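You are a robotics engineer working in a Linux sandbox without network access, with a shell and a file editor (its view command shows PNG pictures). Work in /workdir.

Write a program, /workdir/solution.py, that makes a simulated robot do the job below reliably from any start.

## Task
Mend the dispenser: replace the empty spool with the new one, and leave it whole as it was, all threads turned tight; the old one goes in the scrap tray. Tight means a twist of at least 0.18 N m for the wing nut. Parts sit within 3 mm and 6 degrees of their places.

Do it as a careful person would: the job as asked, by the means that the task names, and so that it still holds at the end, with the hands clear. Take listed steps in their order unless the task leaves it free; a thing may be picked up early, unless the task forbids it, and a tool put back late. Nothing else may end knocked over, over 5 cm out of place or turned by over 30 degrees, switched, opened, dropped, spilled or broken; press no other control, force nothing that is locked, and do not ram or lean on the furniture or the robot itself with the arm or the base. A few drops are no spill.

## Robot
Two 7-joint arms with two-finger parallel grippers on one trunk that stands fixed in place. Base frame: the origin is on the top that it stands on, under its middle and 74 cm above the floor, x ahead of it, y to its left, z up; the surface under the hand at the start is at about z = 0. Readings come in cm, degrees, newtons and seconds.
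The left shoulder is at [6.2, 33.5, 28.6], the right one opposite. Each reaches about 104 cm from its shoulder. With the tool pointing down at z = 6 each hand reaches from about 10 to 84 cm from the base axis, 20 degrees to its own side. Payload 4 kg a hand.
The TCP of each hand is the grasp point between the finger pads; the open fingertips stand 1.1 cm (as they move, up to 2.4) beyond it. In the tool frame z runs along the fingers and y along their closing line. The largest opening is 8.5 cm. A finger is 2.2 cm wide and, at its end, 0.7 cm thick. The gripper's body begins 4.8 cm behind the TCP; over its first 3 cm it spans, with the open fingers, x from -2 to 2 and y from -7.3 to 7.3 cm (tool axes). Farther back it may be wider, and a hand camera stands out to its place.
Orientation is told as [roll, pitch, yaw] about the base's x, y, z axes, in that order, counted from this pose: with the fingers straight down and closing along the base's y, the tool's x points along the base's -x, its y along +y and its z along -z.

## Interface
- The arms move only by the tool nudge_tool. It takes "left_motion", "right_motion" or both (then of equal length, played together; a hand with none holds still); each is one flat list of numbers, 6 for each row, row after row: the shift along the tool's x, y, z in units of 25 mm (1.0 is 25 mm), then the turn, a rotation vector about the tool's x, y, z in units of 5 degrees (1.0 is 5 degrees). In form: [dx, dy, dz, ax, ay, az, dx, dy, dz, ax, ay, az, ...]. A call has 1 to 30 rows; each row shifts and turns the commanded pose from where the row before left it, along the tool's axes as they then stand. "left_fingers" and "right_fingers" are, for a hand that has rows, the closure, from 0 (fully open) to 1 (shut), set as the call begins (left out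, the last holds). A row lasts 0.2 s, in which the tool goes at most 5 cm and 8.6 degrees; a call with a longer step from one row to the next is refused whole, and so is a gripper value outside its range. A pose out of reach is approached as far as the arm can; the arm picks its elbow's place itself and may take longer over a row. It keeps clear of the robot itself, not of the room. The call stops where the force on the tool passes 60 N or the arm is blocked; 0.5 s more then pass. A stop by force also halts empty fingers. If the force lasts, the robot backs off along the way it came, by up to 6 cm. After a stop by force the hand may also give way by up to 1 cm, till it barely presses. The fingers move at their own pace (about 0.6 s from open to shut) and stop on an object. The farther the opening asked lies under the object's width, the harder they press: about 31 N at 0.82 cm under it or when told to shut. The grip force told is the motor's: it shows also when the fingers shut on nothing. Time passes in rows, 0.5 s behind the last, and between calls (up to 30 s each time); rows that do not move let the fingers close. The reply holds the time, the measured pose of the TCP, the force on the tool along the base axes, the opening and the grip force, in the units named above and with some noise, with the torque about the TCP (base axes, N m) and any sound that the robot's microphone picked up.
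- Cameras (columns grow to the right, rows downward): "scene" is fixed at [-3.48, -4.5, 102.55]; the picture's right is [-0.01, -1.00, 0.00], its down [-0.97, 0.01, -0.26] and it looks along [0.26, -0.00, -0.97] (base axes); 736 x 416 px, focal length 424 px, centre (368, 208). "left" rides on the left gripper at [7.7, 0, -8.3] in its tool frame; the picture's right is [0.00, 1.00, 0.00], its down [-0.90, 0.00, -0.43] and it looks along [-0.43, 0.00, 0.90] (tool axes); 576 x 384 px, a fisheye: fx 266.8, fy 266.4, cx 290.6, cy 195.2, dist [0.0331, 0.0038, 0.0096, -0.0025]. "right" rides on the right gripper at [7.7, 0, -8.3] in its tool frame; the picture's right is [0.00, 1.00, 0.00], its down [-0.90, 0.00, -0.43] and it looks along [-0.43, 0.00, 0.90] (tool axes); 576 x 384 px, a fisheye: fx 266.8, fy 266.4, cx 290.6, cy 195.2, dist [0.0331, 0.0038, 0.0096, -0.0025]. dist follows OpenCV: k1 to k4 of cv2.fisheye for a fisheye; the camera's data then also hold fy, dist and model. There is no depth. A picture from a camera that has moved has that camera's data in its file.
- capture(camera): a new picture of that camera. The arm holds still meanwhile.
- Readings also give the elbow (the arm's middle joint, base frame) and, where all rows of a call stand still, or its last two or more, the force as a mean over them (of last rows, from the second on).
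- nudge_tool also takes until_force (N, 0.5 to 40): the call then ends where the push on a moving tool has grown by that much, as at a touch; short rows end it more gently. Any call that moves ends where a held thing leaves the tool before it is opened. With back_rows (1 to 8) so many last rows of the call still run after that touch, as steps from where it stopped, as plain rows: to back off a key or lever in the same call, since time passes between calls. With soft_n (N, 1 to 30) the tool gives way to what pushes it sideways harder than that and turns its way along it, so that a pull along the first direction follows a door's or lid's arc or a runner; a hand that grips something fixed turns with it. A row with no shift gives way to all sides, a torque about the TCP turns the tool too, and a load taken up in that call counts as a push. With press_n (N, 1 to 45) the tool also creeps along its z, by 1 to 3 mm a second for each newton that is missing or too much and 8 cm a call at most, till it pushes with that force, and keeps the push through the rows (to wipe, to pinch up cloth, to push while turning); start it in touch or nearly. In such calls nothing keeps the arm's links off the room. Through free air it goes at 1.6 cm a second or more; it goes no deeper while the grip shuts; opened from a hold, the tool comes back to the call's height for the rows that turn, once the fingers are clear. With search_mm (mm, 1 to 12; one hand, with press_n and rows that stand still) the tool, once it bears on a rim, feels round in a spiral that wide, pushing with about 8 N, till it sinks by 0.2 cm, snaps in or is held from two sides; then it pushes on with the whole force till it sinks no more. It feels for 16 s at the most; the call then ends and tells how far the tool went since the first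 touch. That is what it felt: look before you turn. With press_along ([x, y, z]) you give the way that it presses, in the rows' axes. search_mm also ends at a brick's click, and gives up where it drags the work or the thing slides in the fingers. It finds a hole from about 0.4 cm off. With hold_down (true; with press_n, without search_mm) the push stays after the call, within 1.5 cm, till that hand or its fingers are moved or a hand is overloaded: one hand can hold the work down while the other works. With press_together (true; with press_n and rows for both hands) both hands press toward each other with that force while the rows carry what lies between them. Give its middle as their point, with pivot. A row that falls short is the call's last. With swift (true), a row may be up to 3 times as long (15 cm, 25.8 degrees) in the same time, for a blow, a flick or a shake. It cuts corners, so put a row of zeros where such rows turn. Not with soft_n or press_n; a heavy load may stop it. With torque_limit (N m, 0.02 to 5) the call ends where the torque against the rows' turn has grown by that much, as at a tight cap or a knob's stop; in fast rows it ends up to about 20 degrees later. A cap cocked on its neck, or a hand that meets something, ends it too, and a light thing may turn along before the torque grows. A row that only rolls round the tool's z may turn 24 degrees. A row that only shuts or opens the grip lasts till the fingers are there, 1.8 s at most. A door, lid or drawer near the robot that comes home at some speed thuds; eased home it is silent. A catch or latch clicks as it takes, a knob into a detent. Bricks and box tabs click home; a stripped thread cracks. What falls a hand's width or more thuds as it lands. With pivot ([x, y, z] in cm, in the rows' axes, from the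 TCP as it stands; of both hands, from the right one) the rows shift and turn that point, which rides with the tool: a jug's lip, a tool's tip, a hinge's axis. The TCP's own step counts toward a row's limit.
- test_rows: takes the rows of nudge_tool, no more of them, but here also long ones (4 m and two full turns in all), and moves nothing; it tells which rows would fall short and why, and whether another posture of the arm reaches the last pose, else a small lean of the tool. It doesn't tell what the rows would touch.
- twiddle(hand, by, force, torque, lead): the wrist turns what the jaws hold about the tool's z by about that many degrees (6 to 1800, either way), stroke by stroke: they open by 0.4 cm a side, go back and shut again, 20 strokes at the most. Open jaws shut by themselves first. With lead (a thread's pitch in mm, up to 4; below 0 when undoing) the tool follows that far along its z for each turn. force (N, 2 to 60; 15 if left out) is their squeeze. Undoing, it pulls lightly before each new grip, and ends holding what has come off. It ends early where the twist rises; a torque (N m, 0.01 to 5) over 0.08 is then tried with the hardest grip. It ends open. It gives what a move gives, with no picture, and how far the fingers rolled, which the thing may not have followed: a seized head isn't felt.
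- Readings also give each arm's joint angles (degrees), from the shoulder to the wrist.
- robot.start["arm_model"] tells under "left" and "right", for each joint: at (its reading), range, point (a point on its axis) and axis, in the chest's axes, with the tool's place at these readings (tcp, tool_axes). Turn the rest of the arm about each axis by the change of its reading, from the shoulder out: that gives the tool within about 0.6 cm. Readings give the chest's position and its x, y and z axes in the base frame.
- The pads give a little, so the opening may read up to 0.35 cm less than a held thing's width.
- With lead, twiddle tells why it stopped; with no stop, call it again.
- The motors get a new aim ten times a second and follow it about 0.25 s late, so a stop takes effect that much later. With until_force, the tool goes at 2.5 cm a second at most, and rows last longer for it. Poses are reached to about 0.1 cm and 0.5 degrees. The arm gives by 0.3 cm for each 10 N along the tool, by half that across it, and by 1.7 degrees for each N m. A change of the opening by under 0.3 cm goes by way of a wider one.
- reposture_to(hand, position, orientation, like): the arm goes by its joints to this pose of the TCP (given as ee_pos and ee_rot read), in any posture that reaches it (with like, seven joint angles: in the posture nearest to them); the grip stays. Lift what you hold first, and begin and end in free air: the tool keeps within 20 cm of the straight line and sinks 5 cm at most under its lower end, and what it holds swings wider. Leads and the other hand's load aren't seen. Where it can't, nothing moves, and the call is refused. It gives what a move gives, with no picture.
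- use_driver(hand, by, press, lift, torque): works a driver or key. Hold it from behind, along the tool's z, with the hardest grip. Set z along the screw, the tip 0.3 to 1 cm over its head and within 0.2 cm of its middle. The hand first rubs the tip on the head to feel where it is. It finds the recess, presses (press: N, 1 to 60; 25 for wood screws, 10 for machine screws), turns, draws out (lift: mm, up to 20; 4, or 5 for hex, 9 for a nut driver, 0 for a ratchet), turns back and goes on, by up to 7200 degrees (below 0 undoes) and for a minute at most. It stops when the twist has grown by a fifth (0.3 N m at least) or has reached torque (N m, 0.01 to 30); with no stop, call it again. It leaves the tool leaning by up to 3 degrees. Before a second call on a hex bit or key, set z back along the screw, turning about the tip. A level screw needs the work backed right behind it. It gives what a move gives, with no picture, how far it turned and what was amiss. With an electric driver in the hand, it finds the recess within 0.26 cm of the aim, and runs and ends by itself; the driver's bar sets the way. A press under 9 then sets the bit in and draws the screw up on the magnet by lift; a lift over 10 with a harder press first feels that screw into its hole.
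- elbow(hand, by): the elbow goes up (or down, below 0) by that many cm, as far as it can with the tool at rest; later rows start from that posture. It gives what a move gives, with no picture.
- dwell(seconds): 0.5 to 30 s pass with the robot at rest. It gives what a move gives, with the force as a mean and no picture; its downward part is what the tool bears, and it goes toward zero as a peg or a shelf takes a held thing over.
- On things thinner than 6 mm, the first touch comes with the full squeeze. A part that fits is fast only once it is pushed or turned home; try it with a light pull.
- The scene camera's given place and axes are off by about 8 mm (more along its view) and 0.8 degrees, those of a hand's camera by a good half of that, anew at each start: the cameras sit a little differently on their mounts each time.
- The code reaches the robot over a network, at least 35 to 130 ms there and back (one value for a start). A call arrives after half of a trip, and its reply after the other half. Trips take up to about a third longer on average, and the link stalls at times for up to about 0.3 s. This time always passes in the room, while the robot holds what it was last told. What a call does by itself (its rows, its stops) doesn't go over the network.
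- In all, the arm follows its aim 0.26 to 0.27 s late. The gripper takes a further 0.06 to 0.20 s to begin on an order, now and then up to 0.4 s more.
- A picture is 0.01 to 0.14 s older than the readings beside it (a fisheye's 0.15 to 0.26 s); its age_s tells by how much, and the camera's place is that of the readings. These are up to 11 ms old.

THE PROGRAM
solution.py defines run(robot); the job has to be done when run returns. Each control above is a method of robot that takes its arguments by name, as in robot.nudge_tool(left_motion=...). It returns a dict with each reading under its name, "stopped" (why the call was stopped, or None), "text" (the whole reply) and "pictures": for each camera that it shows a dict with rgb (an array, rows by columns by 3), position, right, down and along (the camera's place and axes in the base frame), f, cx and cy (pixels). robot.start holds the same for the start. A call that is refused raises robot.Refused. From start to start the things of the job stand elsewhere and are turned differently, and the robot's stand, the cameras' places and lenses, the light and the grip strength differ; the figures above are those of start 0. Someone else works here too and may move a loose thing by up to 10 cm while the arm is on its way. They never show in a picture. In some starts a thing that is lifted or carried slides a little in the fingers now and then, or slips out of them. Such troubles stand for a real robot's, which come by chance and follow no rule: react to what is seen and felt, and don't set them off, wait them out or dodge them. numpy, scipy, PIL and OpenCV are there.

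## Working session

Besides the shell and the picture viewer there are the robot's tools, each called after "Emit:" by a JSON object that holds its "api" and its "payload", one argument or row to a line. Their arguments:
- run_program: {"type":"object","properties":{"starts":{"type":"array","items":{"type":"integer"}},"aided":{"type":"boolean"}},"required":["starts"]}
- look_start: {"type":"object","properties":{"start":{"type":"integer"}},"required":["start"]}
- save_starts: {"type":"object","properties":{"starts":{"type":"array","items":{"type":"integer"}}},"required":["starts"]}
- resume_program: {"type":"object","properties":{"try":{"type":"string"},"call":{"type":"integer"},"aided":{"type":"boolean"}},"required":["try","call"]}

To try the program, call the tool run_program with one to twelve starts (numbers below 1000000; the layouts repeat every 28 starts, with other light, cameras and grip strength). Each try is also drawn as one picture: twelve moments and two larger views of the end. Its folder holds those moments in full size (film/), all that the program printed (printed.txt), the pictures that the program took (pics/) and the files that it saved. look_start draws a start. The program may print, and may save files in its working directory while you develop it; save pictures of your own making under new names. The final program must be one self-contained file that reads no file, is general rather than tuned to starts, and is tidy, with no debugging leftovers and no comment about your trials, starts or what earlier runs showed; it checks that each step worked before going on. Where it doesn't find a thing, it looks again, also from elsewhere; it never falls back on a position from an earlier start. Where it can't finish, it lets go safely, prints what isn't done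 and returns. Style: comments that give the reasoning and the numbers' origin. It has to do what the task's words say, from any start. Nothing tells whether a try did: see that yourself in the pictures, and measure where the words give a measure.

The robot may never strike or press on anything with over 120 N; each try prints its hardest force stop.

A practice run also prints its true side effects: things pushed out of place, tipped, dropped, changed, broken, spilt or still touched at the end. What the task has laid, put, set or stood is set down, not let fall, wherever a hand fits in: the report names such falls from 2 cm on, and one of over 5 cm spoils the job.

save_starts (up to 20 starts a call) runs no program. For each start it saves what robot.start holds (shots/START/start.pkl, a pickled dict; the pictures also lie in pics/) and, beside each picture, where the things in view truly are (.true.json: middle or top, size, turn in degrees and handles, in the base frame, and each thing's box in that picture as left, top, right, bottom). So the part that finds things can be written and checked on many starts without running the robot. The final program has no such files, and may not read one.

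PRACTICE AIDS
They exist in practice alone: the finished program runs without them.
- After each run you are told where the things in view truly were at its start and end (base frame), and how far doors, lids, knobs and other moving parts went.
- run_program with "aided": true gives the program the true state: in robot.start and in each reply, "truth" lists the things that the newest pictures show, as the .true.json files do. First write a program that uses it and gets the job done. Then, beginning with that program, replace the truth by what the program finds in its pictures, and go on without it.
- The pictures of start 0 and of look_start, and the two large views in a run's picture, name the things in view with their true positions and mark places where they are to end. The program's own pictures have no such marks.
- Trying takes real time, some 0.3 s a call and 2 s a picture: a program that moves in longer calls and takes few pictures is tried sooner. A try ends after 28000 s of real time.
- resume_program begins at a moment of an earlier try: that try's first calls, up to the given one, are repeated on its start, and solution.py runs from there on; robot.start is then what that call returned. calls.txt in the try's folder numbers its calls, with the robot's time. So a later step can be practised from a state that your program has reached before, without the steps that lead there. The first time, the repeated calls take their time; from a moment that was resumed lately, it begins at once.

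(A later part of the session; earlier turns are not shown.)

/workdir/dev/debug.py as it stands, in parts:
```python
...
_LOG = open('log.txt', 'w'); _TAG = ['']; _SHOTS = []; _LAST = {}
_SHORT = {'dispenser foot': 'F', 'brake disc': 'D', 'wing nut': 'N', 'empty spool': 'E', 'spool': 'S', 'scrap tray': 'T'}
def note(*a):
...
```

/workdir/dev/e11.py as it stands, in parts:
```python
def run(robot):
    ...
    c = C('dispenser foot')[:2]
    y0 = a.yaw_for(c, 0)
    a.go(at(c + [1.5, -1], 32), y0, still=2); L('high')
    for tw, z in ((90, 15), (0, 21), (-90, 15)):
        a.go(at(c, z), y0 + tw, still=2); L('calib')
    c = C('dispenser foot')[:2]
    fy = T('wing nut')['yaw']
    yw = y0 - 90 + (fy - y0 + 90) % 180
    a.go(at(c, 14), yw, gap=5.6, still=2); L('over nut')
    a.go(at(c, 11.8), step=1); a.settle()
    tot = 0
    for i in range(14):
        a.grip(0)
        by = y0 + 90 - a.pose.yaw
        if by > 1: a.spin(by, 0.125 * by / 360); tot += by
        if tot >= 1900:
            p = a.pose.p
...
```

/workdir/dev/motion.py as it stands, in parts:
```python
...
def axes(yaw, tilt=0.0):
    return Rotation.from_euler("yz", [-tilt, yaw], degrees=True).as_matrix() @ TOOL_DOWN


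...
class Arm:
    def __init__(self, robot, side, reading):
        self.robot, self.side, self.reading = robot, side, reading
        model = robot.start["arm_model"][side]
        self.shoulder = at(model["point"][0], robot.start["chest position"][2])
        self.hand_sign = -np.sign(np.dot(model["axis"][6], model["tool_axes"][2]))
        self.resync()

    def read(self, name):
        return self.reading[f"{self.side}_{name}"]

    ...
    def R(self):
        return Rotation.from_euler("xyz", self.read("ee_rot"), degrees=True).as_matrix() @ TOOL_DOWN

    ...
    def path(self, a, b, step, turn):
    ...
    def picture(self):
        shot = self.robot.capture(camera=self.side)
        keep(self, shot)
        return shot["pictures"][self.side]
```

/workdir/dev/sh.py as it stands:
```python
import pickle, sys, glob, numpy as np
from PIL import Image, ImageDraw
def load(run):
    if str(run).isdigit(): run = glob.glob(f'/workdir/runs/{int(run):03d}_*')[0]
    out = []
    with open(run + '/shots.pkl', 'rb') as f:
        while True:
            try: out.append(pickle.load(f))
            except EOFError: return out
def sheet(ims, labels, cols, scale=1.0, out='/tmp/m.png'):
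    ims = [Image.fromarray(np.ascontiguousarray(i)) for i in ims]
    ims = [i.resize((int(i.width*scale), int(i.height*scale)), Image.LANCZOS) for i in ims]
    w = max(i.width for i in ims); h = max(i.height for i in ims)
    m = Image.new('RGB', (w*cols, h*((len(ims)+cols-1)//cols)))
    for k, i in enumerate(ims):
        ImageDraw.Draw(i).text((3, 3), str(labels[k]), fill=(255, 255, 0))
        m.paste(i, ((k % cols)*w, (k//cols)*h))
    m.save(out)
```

```bash
cd /workdir && for s in 37 65 121 93; do head -2 runs/016_start$s/log.txt | tr '\n' ' '; echo; tail -9 runs/016_start$s/log.txt | cut -c1-170 | sed 's/ p [-0-9. ]* e/ e/; s/ T .* gap/ gap/'; done
```

```text
/workdir/runs/016_start37 1 l n1  p 36.56 8.93 38.20 e 0.01 0.01 0.20 r -0.1 0.0 0.0 F 0.2 -1.0 -1.0 T -0.01 0.00 0.00 gap 8.51 0N q3,4,7 -22 81 138 F(20.8 -6.0 4.9 y-155 t0) S(39.0 -11.5 2.9 y1 t0) D(20.8 -6.0 8.5 y-155 t0) N(20.8 -6.0 10.2 y-155 t0) E(20.8 -6.0 5.0 y-155 t0) T(33.5 12.0 1.3 y-90 t0) 
85 r n8 {'soft_n': 2} e 0.12 -0.05 0.02 r 0.0 0.0 -28.1 F 2.0 0.3 -1.8 gap 1.73 34N q3,4,7 28 128 107 N(20.8 -6.0 10.6 y151 t0)
86 r n3 g5.6  e 0.05 -0.14 0.12 r 0.0 0.0 -28.5 F -0.3 -1.1 0.0 gap 5.63 0N q3,4,7 28 128 106 N(20.8 -6.0 10.5 y151 t0)
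89 r n8  e 0.01 0.02 -0.01 r 0.1 0.1 151.2 F -0.8 -0.3 0.3 gap 5.63 0N q3,4,7 85 129 -31 
90 r n1  e -0.13 0.05 -0.01 r -0.1 -0.3 151.4 F 0.4 0.2 -0.4 gap 5.63 0N q3,4,7 84 129 -31 
92 r n3 g0.0  e -0.13 0.06 -0.01 r -0.1 -0.3 151.4 F 0.1 0.6 -0.6 gap 1.73 33N q3,4,7 84 129 -31 
97 r n8 {'soft_n': 2} e 0.19 -0.10 0.00 r 0.5 -0.2 -28.3 F 3.8 1.4 -0.3 gap 1.73 34N q3,4,7 27 128 106 N(20.8 -6.0 10.6 y-29 t0)
99 r n3 g5.6  e 0.10 -0.17 0.11 r 0.0 0.0 -28.3 F 0.6 -0.7 -0.1 gap 5.67 0N q3,4,7 27 128 106 
102 r n8  e 0.13 0.07 -0.08 r -0.3 0.1 151.0 F -0.1 0.7 -0.5 gap 5.67 0N q3,4,7 82 129 -33 
102 r n1  e -0.07 -0.13 0.03 r 0.2 -0.2 151.2 F -0.2 -0.1 -0.1 gap 5.67 0N q3,4,7 82 129 -33 
/workdir/runs/016_start65 1 l n1  p 36.07 10.73 38.10 e 0.01 0.00 0.10 r -0.1 -0.1 0.0 F 0.5 -0.3 0.2 T 0.02 0.01 0.02 gap 8.5 0N q3,4,7 -26 83 139 F(20.8 -6.0 4.9 y-155 t0) S(39.0 -11.5 2.9 y1 t0) D(20.8 -6.0 8.5 y-155 t0) N(20.8 -6.0 10.2 y-155 t0) E(20.8 -6.0 5.0 y-155 t0) T(33.5 12.0 1.3 y-90 t0) 
78 r n18  e 0.09 -0.05 -0.03 r -0.2 0.1 -28.5 F 1.0 -4.9 2.8 gap 1.7 32N q3,4,7 35 128 111 N(20.8 -6.0 10.5 y151 t0)
80 r n3 g5.6  e 0.09 -0.05 -0.03 r -0.2 0.2 -28.4 F -0.2 -0.3 0.2 gap 5.64 0N q3,4,7 35 128 111 
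83 r n8  e -0.10 0.14 -0.05 r 0.2 0.0 151.2 F -0.2 0.2 0.1 gap 5.64 0N q3,4,7 86 129 -30 
84 r n1  e 0.06 0.01 0.00 r 0.0 0.0 151.2 F -0.4 -0.3 -0.4 gap 5.64 0N q3,4,7 86 129 -30 
86 r n3 g0.0  e 0.02 -0.04 -0.01 r -0.1 0.0 151.2 F 0.4 0.9 0.0 gap 1.69 32N q3,4,7 86 129 -30 
90 r n18  e 0.06 -0.06 -0.01 r 0.2 0.2 -28.5 F -0.7 -1.5 2.6 gap 1.69 32N q3,4,7 35 128 111 N(20.8 -6.0 10.6 y-29 t0)
92 r n3 g5.6  e 0.05 -0.04 -0.14 r 0.2 0.2 -28.8 F -0.4 0.4 -1.4 gap 5.65 0N q3,4,7 35 128 111 N(20.8 -6.0 10.6 y-28 t0)
95 r n8  e -0.02 0.01 0.04 r -0.4 0.0 151.2 F -0.6 -0.3 0.7 gap 5.65 0N q3,4,7 86 129 -30 
96 r n1  e -0.02 0.00 0.02 r 0.1 -0.1 151.3 F -0.3 -1.2 -0.1 gap 5.65 0N q3,4,7 86 129 -30 
/workdir/runs/016_start121 1 l n1  p 36.84 7.34 38.06 e -0.12 0.19 0.06 r 0.0 0.0 0.0 F -0.2 0.7 -0.1 T 0.04 0.02 -0.02 gap 8.52 0N q3,4,7 -15 79 137 F(20.8 -6.0 4.9 y-155 t0) S(39.0 -11.5 2.9 y1 t0) D(20.8 -6.0 8.5 y-155 t0) N(20.8 -6.0 10.2 y-155 t0) E(20.8 -6.0 5.0 y-155 t0) T(33.5 12.0 1.3 y-90 t0) 
84 r n8 {'press_n': 5} e 0.08 -0.05 0.13 r 0.1 -0.3 -28.6 F 2.8 -3.0 4.1 gap 1.71 41N q3,4,7 29 128 106 N(20.8 -6.0 10.5 y151 t0)
86 r n3 g5.6  e 0.01 0.00 0.00 r 0.1 -0.2 -28.5 F -0.1 -0.3 0.7 gap 5.65 0N q3,4,7 29 128 106 
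90 r n8  e -0.14 0.05 -0.12 r 0.0 0.2 151.4 F -0.3 -0.1 -0.2 gap 5.65 0N q3,4,7 86 129 -30 
90 r n1  e 0.05 0.06 0.00 r 0.1 -0.5 151.3 F 0.6 0.2 0.1 gap 5.65 0N q3,4,7 86 129 -29 
92 r n3 g0.0  e 0.02 -0.01 0.03 r 0.2 -0.5 151.3 F -1.1 -2.6 0.2 gap 1.73 40N q3,4,7 86 129 -29 
97 r n8 {'press_n': 5} e 0.05 -0.03 0.08 r -0.1 0.0 -28.7 F 1.0 -4.3 6.3 gap 1.73 40N q3,4,7 29 128 107 N(20.8 -6.0 10.6 y-29 t0)
99 r n3 g5.6  e 0.00 0.00 0.00 r 0.0 0.0 -28.7 F -0.1 0.7 -0.2 gap 5.64 0N q3,4,7 29 128 107 
102 r n8  e -0.07 0.05 -0.17 r 0.2 -0.2 150.8 F -1.0 1.0 0.9 gap 5.6 0N q3,4,7 86 129 -30 
103 r n1  e -0.03 0.00 -0.04 r -0.2 0.1 151.4 F 0.2 -0.1 0.5 gap 5.63 0N q3,4,7 86 129 -29 
/workdir/runs/016_start93 1 l n1  p 45.25 7.85 38.02 e -0.04 -0.01 0.02 r 0.0 0.0 0.0 F -0.5 0.2 0.1 T -0.02 0.01 0.01 gap 8.53 0N q3,4,7 -18 66 142 F(20.8 -6.0 4.9 y-155 t0) S(39.0 -11.5 2.9 y1 t0) D(20.8 -6.0 8.5 y-155 t0) N(20.8 -6.0 10.2 y-155 t0) E(20.8 -6.0 5.0 y-155 t0) T(33.5 12.0 1.3 y-90 t0) 
6 l n13  e -0.04 -0.01 0.04 r -0.1 -0.1 0.0 F 0.0 0.0 -0.1 gap 8.53 0N q3,4,7 -120 100 162 
7 r n3  e -0.06 -0.10 -0.03 r 0.1 -0.1 0.0 F 0.1 0.6 -0.1 gap 8.54 0N q3,4,7 -68 73 146 
variant twtip
10 r n12  e -0.15 -0.05 -0.08 r 0.2 0.0 -65.2 F 0.3 -0.9 0.3 gap 8.54 0N q3,4,7 -61 106 49 
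12 r n5 g5.6  e 0.06 0.05 -0.01 r 0.1 0.0 -65.2 F 0.3 -0.7 0.2 gap 5.65 0N q3,4,7 -50 124 26 
13 r n3  e 0.01 0.05 -0.04 r 0.1 0.0 -65.2 F -1.0 -0.3 0.0 gap 5.61 0N q3,4,7 -46 126 22 
41 r n0  e -0.03 0.01 0.12 r 0.1 0.1 114.8 F -0.6 0.1 -1.0 gap 6.44 0N q3,4,7 -88 126 166 N(20.8 -6.0 10.3 y-155 t0) fingers rolled:
78 r n0  e 0.05 -0.06 0.20 r -0.3 0.1 114.6 F 0.2 0.3 0.0 gap 6.44 0N q3,4,7 -87 126 167 N(20.8 -6.0 10.4 y-155 t0) fingers rolled: -
116 r n0  e 0.01 0.01 0.19 r 0.0 -0.2 114.3 F -0.3 -0.2 -0.1 gap 6.44 0N q3,4,7 -87 126 168 N(20.8 -6.0 10.6 y-155 t0) fingers rolled
```

```bash
cd /workdir && cat > dev/head.py <<'E'
import math
from collections import namedtuple
from functools import cached_property

import cv2
import numpy as np
from scipy.optimize import least_squares
from scipy.spatial.transform import Rotation

UP = np.array([0.0, 0.0, 1.0])


def wrap(angle, period=360.0):
    return (angle + period / 2) % period - period / 2


def at(xy, z):
    return np.array([xy[0], xy[1], z], float)


def turned(vector):
    return Rotation.from_rotvec(vector, degrees=True).as_matrix()

E
cat > dev/v0.py <<'E'
Part = namedtuple("Part", "name drums rings wires spacing", defaults=((), (), 0.4))
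Body = namedtuple("Body", "part p R", defaults=(np.eye(3),))


def fingertip(gap):
    return float(np.interp(gap, [1.7, 3.6, 5.4, 7.0, 8.5], [2.4, 2.35, 2.05, 1.65, 1.1]))


class View:
    def __init__(self, picture, mount=np.zeros(6)):
        self.picture = picture
        self.rgb = cv2.GaussianBlur(picture["rgb"].astype(np.float32), (0, 0), 0.6)
        self.clear = np.zeros(self.rgb.shape[:2], np.uint8)
        self.clear[3:-3, 3:-3] = 1
        self.remount(mount)

    def remount(self, mount):
        told = np.array([self.picture[name] for name in ("right", "down", "along")], float)
        self.eye = self.picture["position"] + told.T @ mount[:3]
        self.axes = turned(mount[3:]) @ told

    def project(self, points):
        pic = self.picture
        local = (points - self.eye) @ self.axes.T
        off = np.hypot(local[..., 0], local[..., 1]) + 1e-9
        angle = np.minimum(np.arctan2(off, local[..., 2]), 1.4)
        if pic.get("model") == "fisheye":
            radius = angle * np.polyval([*pic["dist"][::-1], 1], angle**2)
        else:
            radius = np.tan(angle)
        scale = [pic["f"], pic.get("fy", pic["f"])]
        return local[..., :2] * (radius / off)[..., None] * scale + [pic["cx"], pic["cy"]]

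    def hide(self, points):
        cv2.fillConvexPoly(self.clear, cv2.convexHull(np.rint(self.project(points)).astype(np.int32)), 0)

    def hide_fingers(self, p, R, gap):
        tip, half = fingertip(gap), gap / 2
        for side in (-1, 1):
            pad = [(1.2, half - 0.05, tip + 0.1), (1.2, half + 0.9, tip + 0.1), (1.2, half + 1.7, tip - 3.8), (1.2, half - 0.05, tip - 3.8)]
            link = [(1.9, half, tip - 3.5), (1.9, half + 2.6, tip - 3.2), (1.9, 7.3, -4.5), (1.9, 7.3, -7), (1.9, min(half, 1.0), -7)]
            for corners in (pad, link):
                self.hide(p + np.array([(x * face, y * side, z) for x, y, z in corners for face in (-1, 1)]) @ R.T)

    @staticmethod
    def sample(image, pixels):
        pixels = pixels.astype(np.float32)
        return cv2.remap(image, pixels[..., 0], pixels[..., 1], cv2.INTER_LINEAR)

    @cached_property
    def shades(self):
        return cv2.transform(self.rgb, np.array([[0.33, 0.33, 0.33], [0.7, -0.7, 0], [0.35, 0.35, -0.7]]))

    @cached_property
    def grain(self):
        gx, gy = (cv2.Sobel(self.shades, cv2.CV_32F, *order) / 8 for order in ((1, 0), (0, 1)))
        xx, xy, yy = (cv2.GaussianBlur(product.sum(2), (0, 0), 0.8) for product in (gx * gx, gx * gy, gy * gy))
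        self.faint = 2.0 * math.sqrt(np.median(xx + yy)) + 1.5
        return np.dstack([xx - yy, 2 * xy]) * (self.clear / (xx + yy + self.faint**2))[..., None]


def outline(body, eye):
    part = body.part
    eye = body.R.T @ (eye - body.p)
    points, ways = [], []

    def line(a, b):
        n = math.ceil(math.dist(a, b) / part.spacing)
        points.append(np.linspace(a, b, 2 * n + 1)[1::2])
        ways.append(np.tile(np.subtract(b, a) / math.dist(a, b), (n, 1)))

    def circle(r, z, shown):
        angle = np.linspace(0, 2 * np.pi, max(12, round(2 * np.pi * r / part.spacing)), endpoint=False)
        out = np.c_[np.cos(angle), np.sin(angle), 0 * angle]
        out = out[shown(out @ eye > r)]
        points.append(r * out + z * UP)
        ways.append(np.c_[-out[:, 1], out[:, 0], out[:, 2]])

    for r, low, high in part.drums:
        circle(r, low, lambda side: side != (eye[2] < low))
        circle(r, high, lambda side: side != (eye[2] > high))
        if math.hypot(*eye[:2]) > r and high - low > part.spacing:
            for sign in (-1, 1):
                angle = math.atan2(eye[1], eye[0]) + sign * math.acos(r / math.hypot(*eye[:2]))
                line(*[(r * math.cos(angle), r * math.sin(angle), z) for z in (low, high)])
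    for r, z in part.rings:
        circle(r, z, np.ones_like)
    for a, b in part.wires:
        line(a, b)
    points, ways = np.concatenate(points), np.concatenate(ways)
    ray = eye - points + 1e-9
    nearest = -(points[:, :2] * ray[:, :2]).sum(1) / (ray[:, :2] ** 2).sum(1)
    seen = np.ones(len(points), bool)
    for r, low, high in part.drums:
        enter, leave = np.sort([(z - points[:, 2]) / ray[:, 2] for z in (low + 0.01, high - 0.01)], axis=0)
        enter = np.maximum(enter, 0)
        closest = points + np.clip(nearest, enter, leave)[:, None] * ray
        seen &= (leave < enter) | (np.hypot(closest[:, 0], closest[:, 1]) > r - 0.01)
    return points[seen], ways[seen]


def trace_of(view, body):
    points, ways = outline(body, view.eye)
    pixels, ahead = (view.project(body.p + q @ body.R.T) for q in (points, points + 0.01 * ways))
    along = ahead - pixels
    length = np.linalg.norm(along, axis=1) + 1e-9
    return points, pixels, np.c_[along[:, 1], -along[:, 0]] / length[:, None], length / length.max()


def edges(view, body, reach):
    points, pixels, normals, weight = trace_of(view, body)
    view.grain
    steps = np.arange(-reach - 1, reach + 1.1, 0.5)
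    line = pixels[:, None] + normals[:, None] * steps[:, None]
    shades = view.sample(view.shades, line)
    slope = np.linalg.norm(shades[:, 2:] - shades[:, :-2], axis=2)
    before, peak, after = slope[:, :-2], slope[:, 1:-1], slope[:, 2:]
    steps = steps[2:-2]
    grain = view.sample(view.grain, line[:, 2:-2])
    agree = (grain * np.c_[normals[:, 0] ** 2 - normals[:, 1] ** 2, 2 * normals.prod(1)][:, None]).sum(2)
    merit = np.sqrt(peak) * np.maximum(agree, 0) * (peak >= before) * (peak > after) * (1 - 0.6 * (steps / reach) ** 2)
    best = np.arange(len(points)), merit.argmax(1)
    offset = steps[best[1]] + 0.25 * (after - before)[best] / ((2 * peak - before - after)[best] + 1e-6)
    good = (merit[best] > 0) & (agree[best] > 0.3)
    return points[good], (pixels + normals * offset[:, None])[good], normals[good], (weight * agree[best])[good]
E
cat > dev/vt.py <<'E'
import sys; sys.path.insert(0,'/workdir/dev')
from sh import *
def src(*names):
    g={}
    exec(''.join(open(f'/workdir/dev/{n}.py').read()+'\n' for n in names), g); return g
def tr(s,name):
    t=[t for t in s['truth'] or [] if t['name']==name and 'centre' in t]
    return t[0] if t else None
E
cat > /tmp/t1.py <<'E'
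import sys; sys.path.insert(0,'/workdir/dev')
from vt import *
globals().update(src('head','v0'))
# fit the dimensions: shared geometry, one mount per run
runs=[load(r) for r in sorted(glob.glob('/workdir/runs/015_*'))[:12]]
names=['Rf','Hf','Rs','Tf','Rd','Rn','Hn','Rh','Lf']
def stack(g):
    Rf,Hf,Rs,Tf,Rd,Rn,Hn,Rh,Lf=g
    return Part('s',[(Rf,Lf,Hf),(Rs,2.1,2.1+Tf),(1.0,2.4,7.6),(Rs,7.9-Tf,7.9),(Rd,7.9,9.1)],[(Rn,9.1+Hn),(Rh,9.1+Hn)],(),0.3)
g=np.array([6.5,1.2,2.8,0.3,1.9,0.85,1.4,0.43,0.0])
data=[]
for S in runs:
    V=[]
    for s in S:
        if s['tag'] in('calib','high'):
            v=View(s['pic']); v.hide_fingers(s['p'],s['R'],s['gap']); V.append(v)
    data.append([V,np.array(tr(S[0],'dispenser foot')['centre'][:2]),np.zeros(8)])
def calib(V,c,x,part,reaches):
    for reach in reaches:
        for v in V: v.remount(x[:6])
        F=[edges(v,Body(part,at(c+x[6:],0)),reach) for v in V]
        def res(x):
            o=[x[:6]/0.5*0.5]
            for v,(P,q,n,w) in zip(V,F):
                v.remount(x[:6]); d=((v.project(P+at(c+x[6:],0))-q)*n).sum(1)
                o.append(np.sqrt(w)*np.sign(d)*np.sqrt(np.log1p((d/(0.25*reach))**2))*0.25*reach)
            return np.concatenate(o)
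        x=least_squares(res,x,diff_step=None).x
    for v in V: v.remount(x[:6])
    return x,F
import time
t=time.time()
for d in data:
    d[2],F=calib(d[0],d[1],d[2],Part('f',stack(g).drums[:1],(),(),0.4),(20,10,5))
    d[2],F=calib(d[0],d[1],d[2],stack(g),(8,4,3,2))
    print(d[2].round(2))
print(time.time()-t)
pickle.dump([d[2] for d in data],open('/tmp/mounts.pkl','wb'))
ims=[]
for d in data[:3]:
  for v in d[0][1:3]:
    Z=4; im=cv2.resize(v.picture['rgb'],None,fx=Z,fy=Z,interpolation=cv2.INTER_CUBIC)
    b=Body(stack(g),at(d[1]+d[2][6:],0))
    for q in trace_of(v,b)[1]: cv2.circle(im,tuple(np.rint((q+.5)*Z-.5).astype(int)),1,(255,255,0),-1)
    for q in edges(v,b,2)[1]: cv2.circle(im,tuple(np.rint((q+.5)*Z-.5).astype(int)),1,(0,255,255),-1)
    ims.append(im[80*Z:250*Z,210*Z:370*Z])
sheet(ims,range(6),3,0.9)
E
python3 /tmp/t1.py
```

```text
[-0.07  0.03 -0.44  0.36 -1.14  0.22 -0.08  0.01]
[ 0.32  0.24  0.31  0.04  0.34 -0.61  0.   -0.03]
[-0.31 -0.14 -0.05 -0.12 -0.35  0.74  0.02  0.01]
[-0.1  -0.09 -0.18  0.   -0.74  0.94 -0.05  0.07]
[ 0.12  0.2   0.07 -0.32 -0.29  0.53 -0.06 -0.  ]
[-0.06  0.05 -0.17  0.53  0.39 -0.26  0.06 -0.02]
[-0.18 -0.59  0.55 -0.11 -0.13 -0.    0.   -0.03]
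[ 0.25  0.3   0.21 -0.01  0.42  0.05  0.01 -0.02]
[-0.07 -0.05  0.73 -0.09 -0.33  0.48 -0.01 -0.08]
[-0.13  0.34  0.06 -0.13  0.04 -0.23 -0.04 -0.07]
[-0.1   0.07 -1.3   0.03 -0.37  0.8  -0.02  0.  ]
[-0.31  0.01  0.52 -0.18 -0.96  0.67  0.02  0.03]
12.00854754447937
```

View /tmp/m.png

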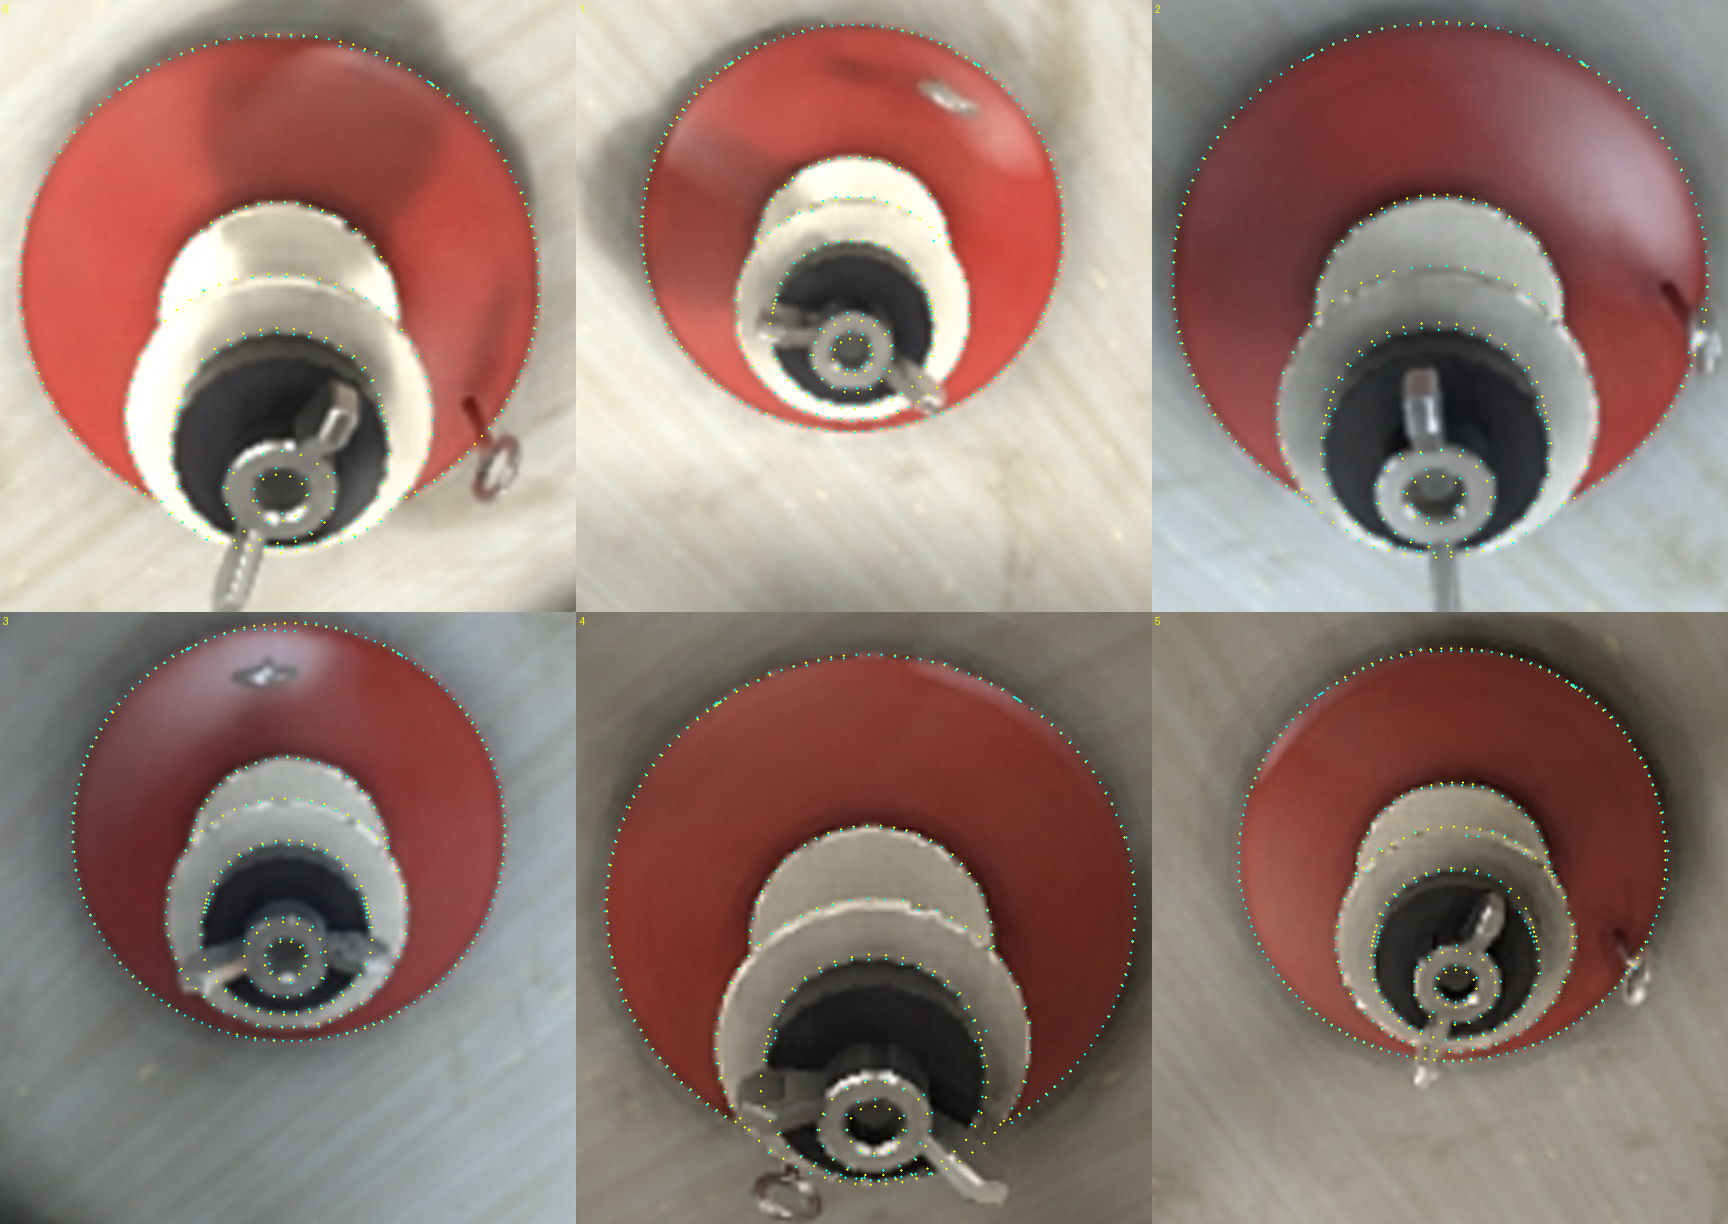

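```bash
cd /workdir && cat > /tmp/t2.py <<'E'
import sys; sys.path.insert(0,'/workdir/dev')
from vt import *
globals().update(src('head','v0'))
from scipy.sparse import lil_matrix
runs=[load(r) for r in sorted(glob.glob('/workdir/runs/015_*'))[:12]]
X=np.array(pickle.load(open('/tmp/mounts.pkl','rb')))
# circles (r,z) whose radius and height are refined
def parts(G):
    g=dict(G)
    stack=Part('s',[(g['Rf'],g['Lf'],g['Hf']),(g['Rs'],2.1+g['b'],2.1+g['b']+g['Tf']),(1.0,2.4,7.6),(g['Rs'],7.9-g['b']-g['Tf'],7.9-g['b']),(g['Rd'],7.9+g['d0'],9.1-g['d1'])],[(g['Rn'],9.1+g['Hn']),(g['Rh'],9.1+g['Hn'])],(),0.3)
    return stack
G=dict(Rf=6.5,Lf=0.0,Hf=1.2,Rs=2.8,b=0.0,Tf=0.3,Rd=1.9,d0=0.0,d1=0.0,Rn=0.85,Hn=1.4,Rh=0.43)
K=list(G)
def keyed(P,G):
    g=G; r=np.hypot(P[:,0],P[:,1]); z=P[:,2]
    def circ(g): return np.array([(g['Rf'],g['Lf']),(g['Rf'],g['Hf']),(g['Rs'],2.1+g['b']),(g['Rs'],2.1+g['b']+g['Tf']),(g['Rs'],7.9-g['b']-g['Tf']),(g['Rs'],7.9-g['b']),(g['Rd'],7.9+g['d0']),(g['Rd'],9.1-g['d1']),(g['Rn'],9.1+g['Hn']),(g['Rh'],9.1+g['Hn'])])
    C=circ(G); d=np.hypot(r[:,None]-C[:,0],z[:,None]-C[:,1]); k=d.argmin(1); ok=d.min(1)<1e-3
    return ok,k,circ
data=[]
for S in runs:
    V=[]
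    for s in S:
        if s['tag'] in('calib','high','over nut'):
            v=View(s['pic']); v.hide_fingers(s['p'],s['R'],s['gap']); V.append(v)
    data.append([V,np.array(tr(S[0],'dispenser foot')['centre'][:2])])
for it in range(3):
    obs=[]
    for i,(V,c) in enumerate(data):
        for v in V:
            v.remount(X[i,:6]); P,q,n,w=edges(v,Body(parts(G),at(c+X[i,6:],0)),2)
            ok,k,circ=keyed(P,G); P,q,n,w,k=P[ok],q[ok],n[ok],w[ok],k[ok]
            obs.append((i,v,P[:,:2]/np.hypot(P[:,0],P[:,1])[:,None],k,q,n,w))
    g0=np.array([G[k] for k in K]); sig=np.array([.05,.3,.5,.1,.1,.2,.1,.2,.2,.1,.5,.1]); gp=np.array([6.5,0,1.2,2.8,0,.3,1.9,0,0,.85,1.4,.43])
    def res(x,raw=False):
        C=circ(dict(zip(K,x[:len(K)]))); XX=x[len(K):].reshape(-1,8); o=[]
        for i,v,u,k,q,n,w in obs:
            v.remount(XX[i,:6]); d=((v.project(np.c_[u*C[k,:1]+data[i][1]+XX[i,6:],C[k,1]])-q)*n).sum(1)
            o.append(d if raw else np.sqrt(w)*np.sign(d)*np.sqrt(np.log1p((d/0.5)**2))*0.5)
        if raw: return o
        return np.concatenate(o+[(x[:len(K)]-gp)/sig,(XX[:,:6]/[.3,.3,.5,.4,.4,.4]).ravel(),XX[:,6:].ravel()/0.04])
    x=least_squares(res,np.r_[g0,X.ravel()],max_nfev=6).x
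    G=dict(zip(K,x[:len(K)])); X=x[len(K):].reshape(-1,8)
    print({k:round(float(v),3) for k,v in G.items()})
d=np.concatenate(res(x,True)); k=np.concatenate([o[3] for o in obs])
for j in range(10): print(j,(k==j).sum(),np.median(d[k==j]).round(2) if (k==j).any() else '',(1.48*np.median(abs(d[k==j]))).round(2) if (k==j).any() else '')
print(X.round(2)); print(X.mean(0).round(2),X.std(0).round(2))
pickle.dump(list(X),open('/tmp/mounts2.pkl','wb'))
E
time python3 /tmp/t2.py
```

```text
{'Rf': 6.48, 'Lf': 0.581, 'Hf': 1.139, 'Rs': 2.807, 'b': 0.154, 'Tf': 0.135, 'Rd': 1.838, 'd0': -0.067, 'd1': 0.111, 'Rn': 0.892, 'Hn': 1.054, 'Rh': 0.433}
{'Rf': 6.482, 'Lf': 0.582, 'Hf': 1.134, 'Rs': 2.808, 'b': 0.154, 'Tf': 0.129, 'Rd': 1.837, 'd0': -0.071, 'd1': 0.109, 'Rn': 0.904, 'Hn': 1.023, 'Rh': 0.438}
{'Rf': 6.481, 'Lf': 0.573, 'Hf': 1.134, 'Rs': 2.807, 'b': 0.153, 'Tf': 0.129, 'Rd': 1.837, 'd0': -0.072, 'd1': 0.109, 'Rn': 0.904, 'Hn': 1.022, 'Rh': 0.437}
0 1509 -0.01 0.25
1 5652 0.0 0.2
2 1360 -0.03 0.29
3 401 -0.08 0.34
4 1103 0.06 0.6
5 1961 0.02 0.36
6 944 -0.02 0.46
7 1143 -0.01 0.3
8 1017 0.0 0.39
9 696 -0.02 0.46
[[ 0.   -0.05 -0.25  0.41 -0.86 -0.44 -0.07  0.01]
 [ 0.26  0.12  0.5   0.17  0.13 -0.1   0.   -0.03]
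 [-0.2  -0.24  0.14 -0.02  0.02 -0.05  0.01  0.01]
 [ 0.05 -0.18  0.01  0.11 -0.29  0.03 -0.05  0.06]
 [ 0.19  0.11  0.24 -0.24 -0.03 -0.02 -0.06 -0.01]
 [-0.1   0.    0.02  0.54  0.25 -0.02  0.05 -0.02]
 [-0.18 -0.6   0.75 -0.17 -0.09 -0.19  0.01 -0.02]
 [ 0.22  0.19  0.39  0.1   0.35  0.07 -0.01 -0.02]
 [ 0.06 -0.14  0.92 -0.03  0.06 -0.14 -0.01 -0.07]
 [-0.14  0.25  0.24 -0.05  0.01 -0.15 -0.05 -0.07]
 [ 0.01 -0.03 -1.1   0.14 -0.    0.03 -0.02  0.  ]
 [-0.21 -0.05  0.71 -0.15 -0.61 -0.06  0.02  0.03]]
[-0.   -0.05  0.21  0.07 -0.09 -0.09 -0.01 -0.01] [0.16 0.22 0.51 0.22 0.33 0.13 0.03 0.04]
real	0m50.643s
user	0m53.754s
sys	0m2.450s
```

```bash
cd /workdir && cat > /tmp/t3.py <<'E'
import sys; sys.path.insert(0,'/workdir/dev')
from vt import *
globals().update(src('head','v0'))
R=sorted(glob.glob('/workdir/runs/015_*'))
X=np.array(pickle.load(open('/tmp/mounts2.pkl','rb')))
prof=[(0.9,1.03),(1.8,2.2),(2.1,2.1),(2.2,1.5),(1.7,0.6),(0.9,0.15)]
wires=[((s*a[0],y,a[1]),(s*b[0],y,b[1])) for a,b in zip(prof,prof[1:]) for s in(-1,1) for y in(-.17,.17)]
NUT=Part('n',[(0.9,0,1.03)],[(0.9,1.03),(0.44,1.03)],wires,0.15)
ims=[]
for i in (0,2,3,7):
    S=load(R[i])
    for s in [S[1]]+[s for s in S if s['tag'] in('nut down','nut down close')][:3]:
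        v=View(s['pic'],X[i,:6]); t=tr(s,'wing nut')
        p=np.array(t['centre'])-1.1*UP
        if s['tag']=='calib': p[:2]+=X[i,6:]
        b=Body(NUT,p,turned([0,0,t['yaw']]))
        Z=7; im=cv2.resize(v.picture['rgb'],None,fx=Z,fy=Z,interpolation=cv2.INTER_CUBIC)
        for q in trace_of(v,b)[1]: cv2.circle(im,tuple(np.rint((q+.5)*Z-.5).astype(int)),1,(255,255,0),-1)
        u,w=(v.project(p+1.1*UP)*Z).astype(int); h=int(2.9*267/np.linalg.norm(v.eye-p)*Z)
        ims.append(cv2.resize(im[w-h:w+h,u-h:u+h],(400,400)))
sheet(ims,range(16),4,1)
E
python3 /tmp/t3.py
```

```text
(no output)
```

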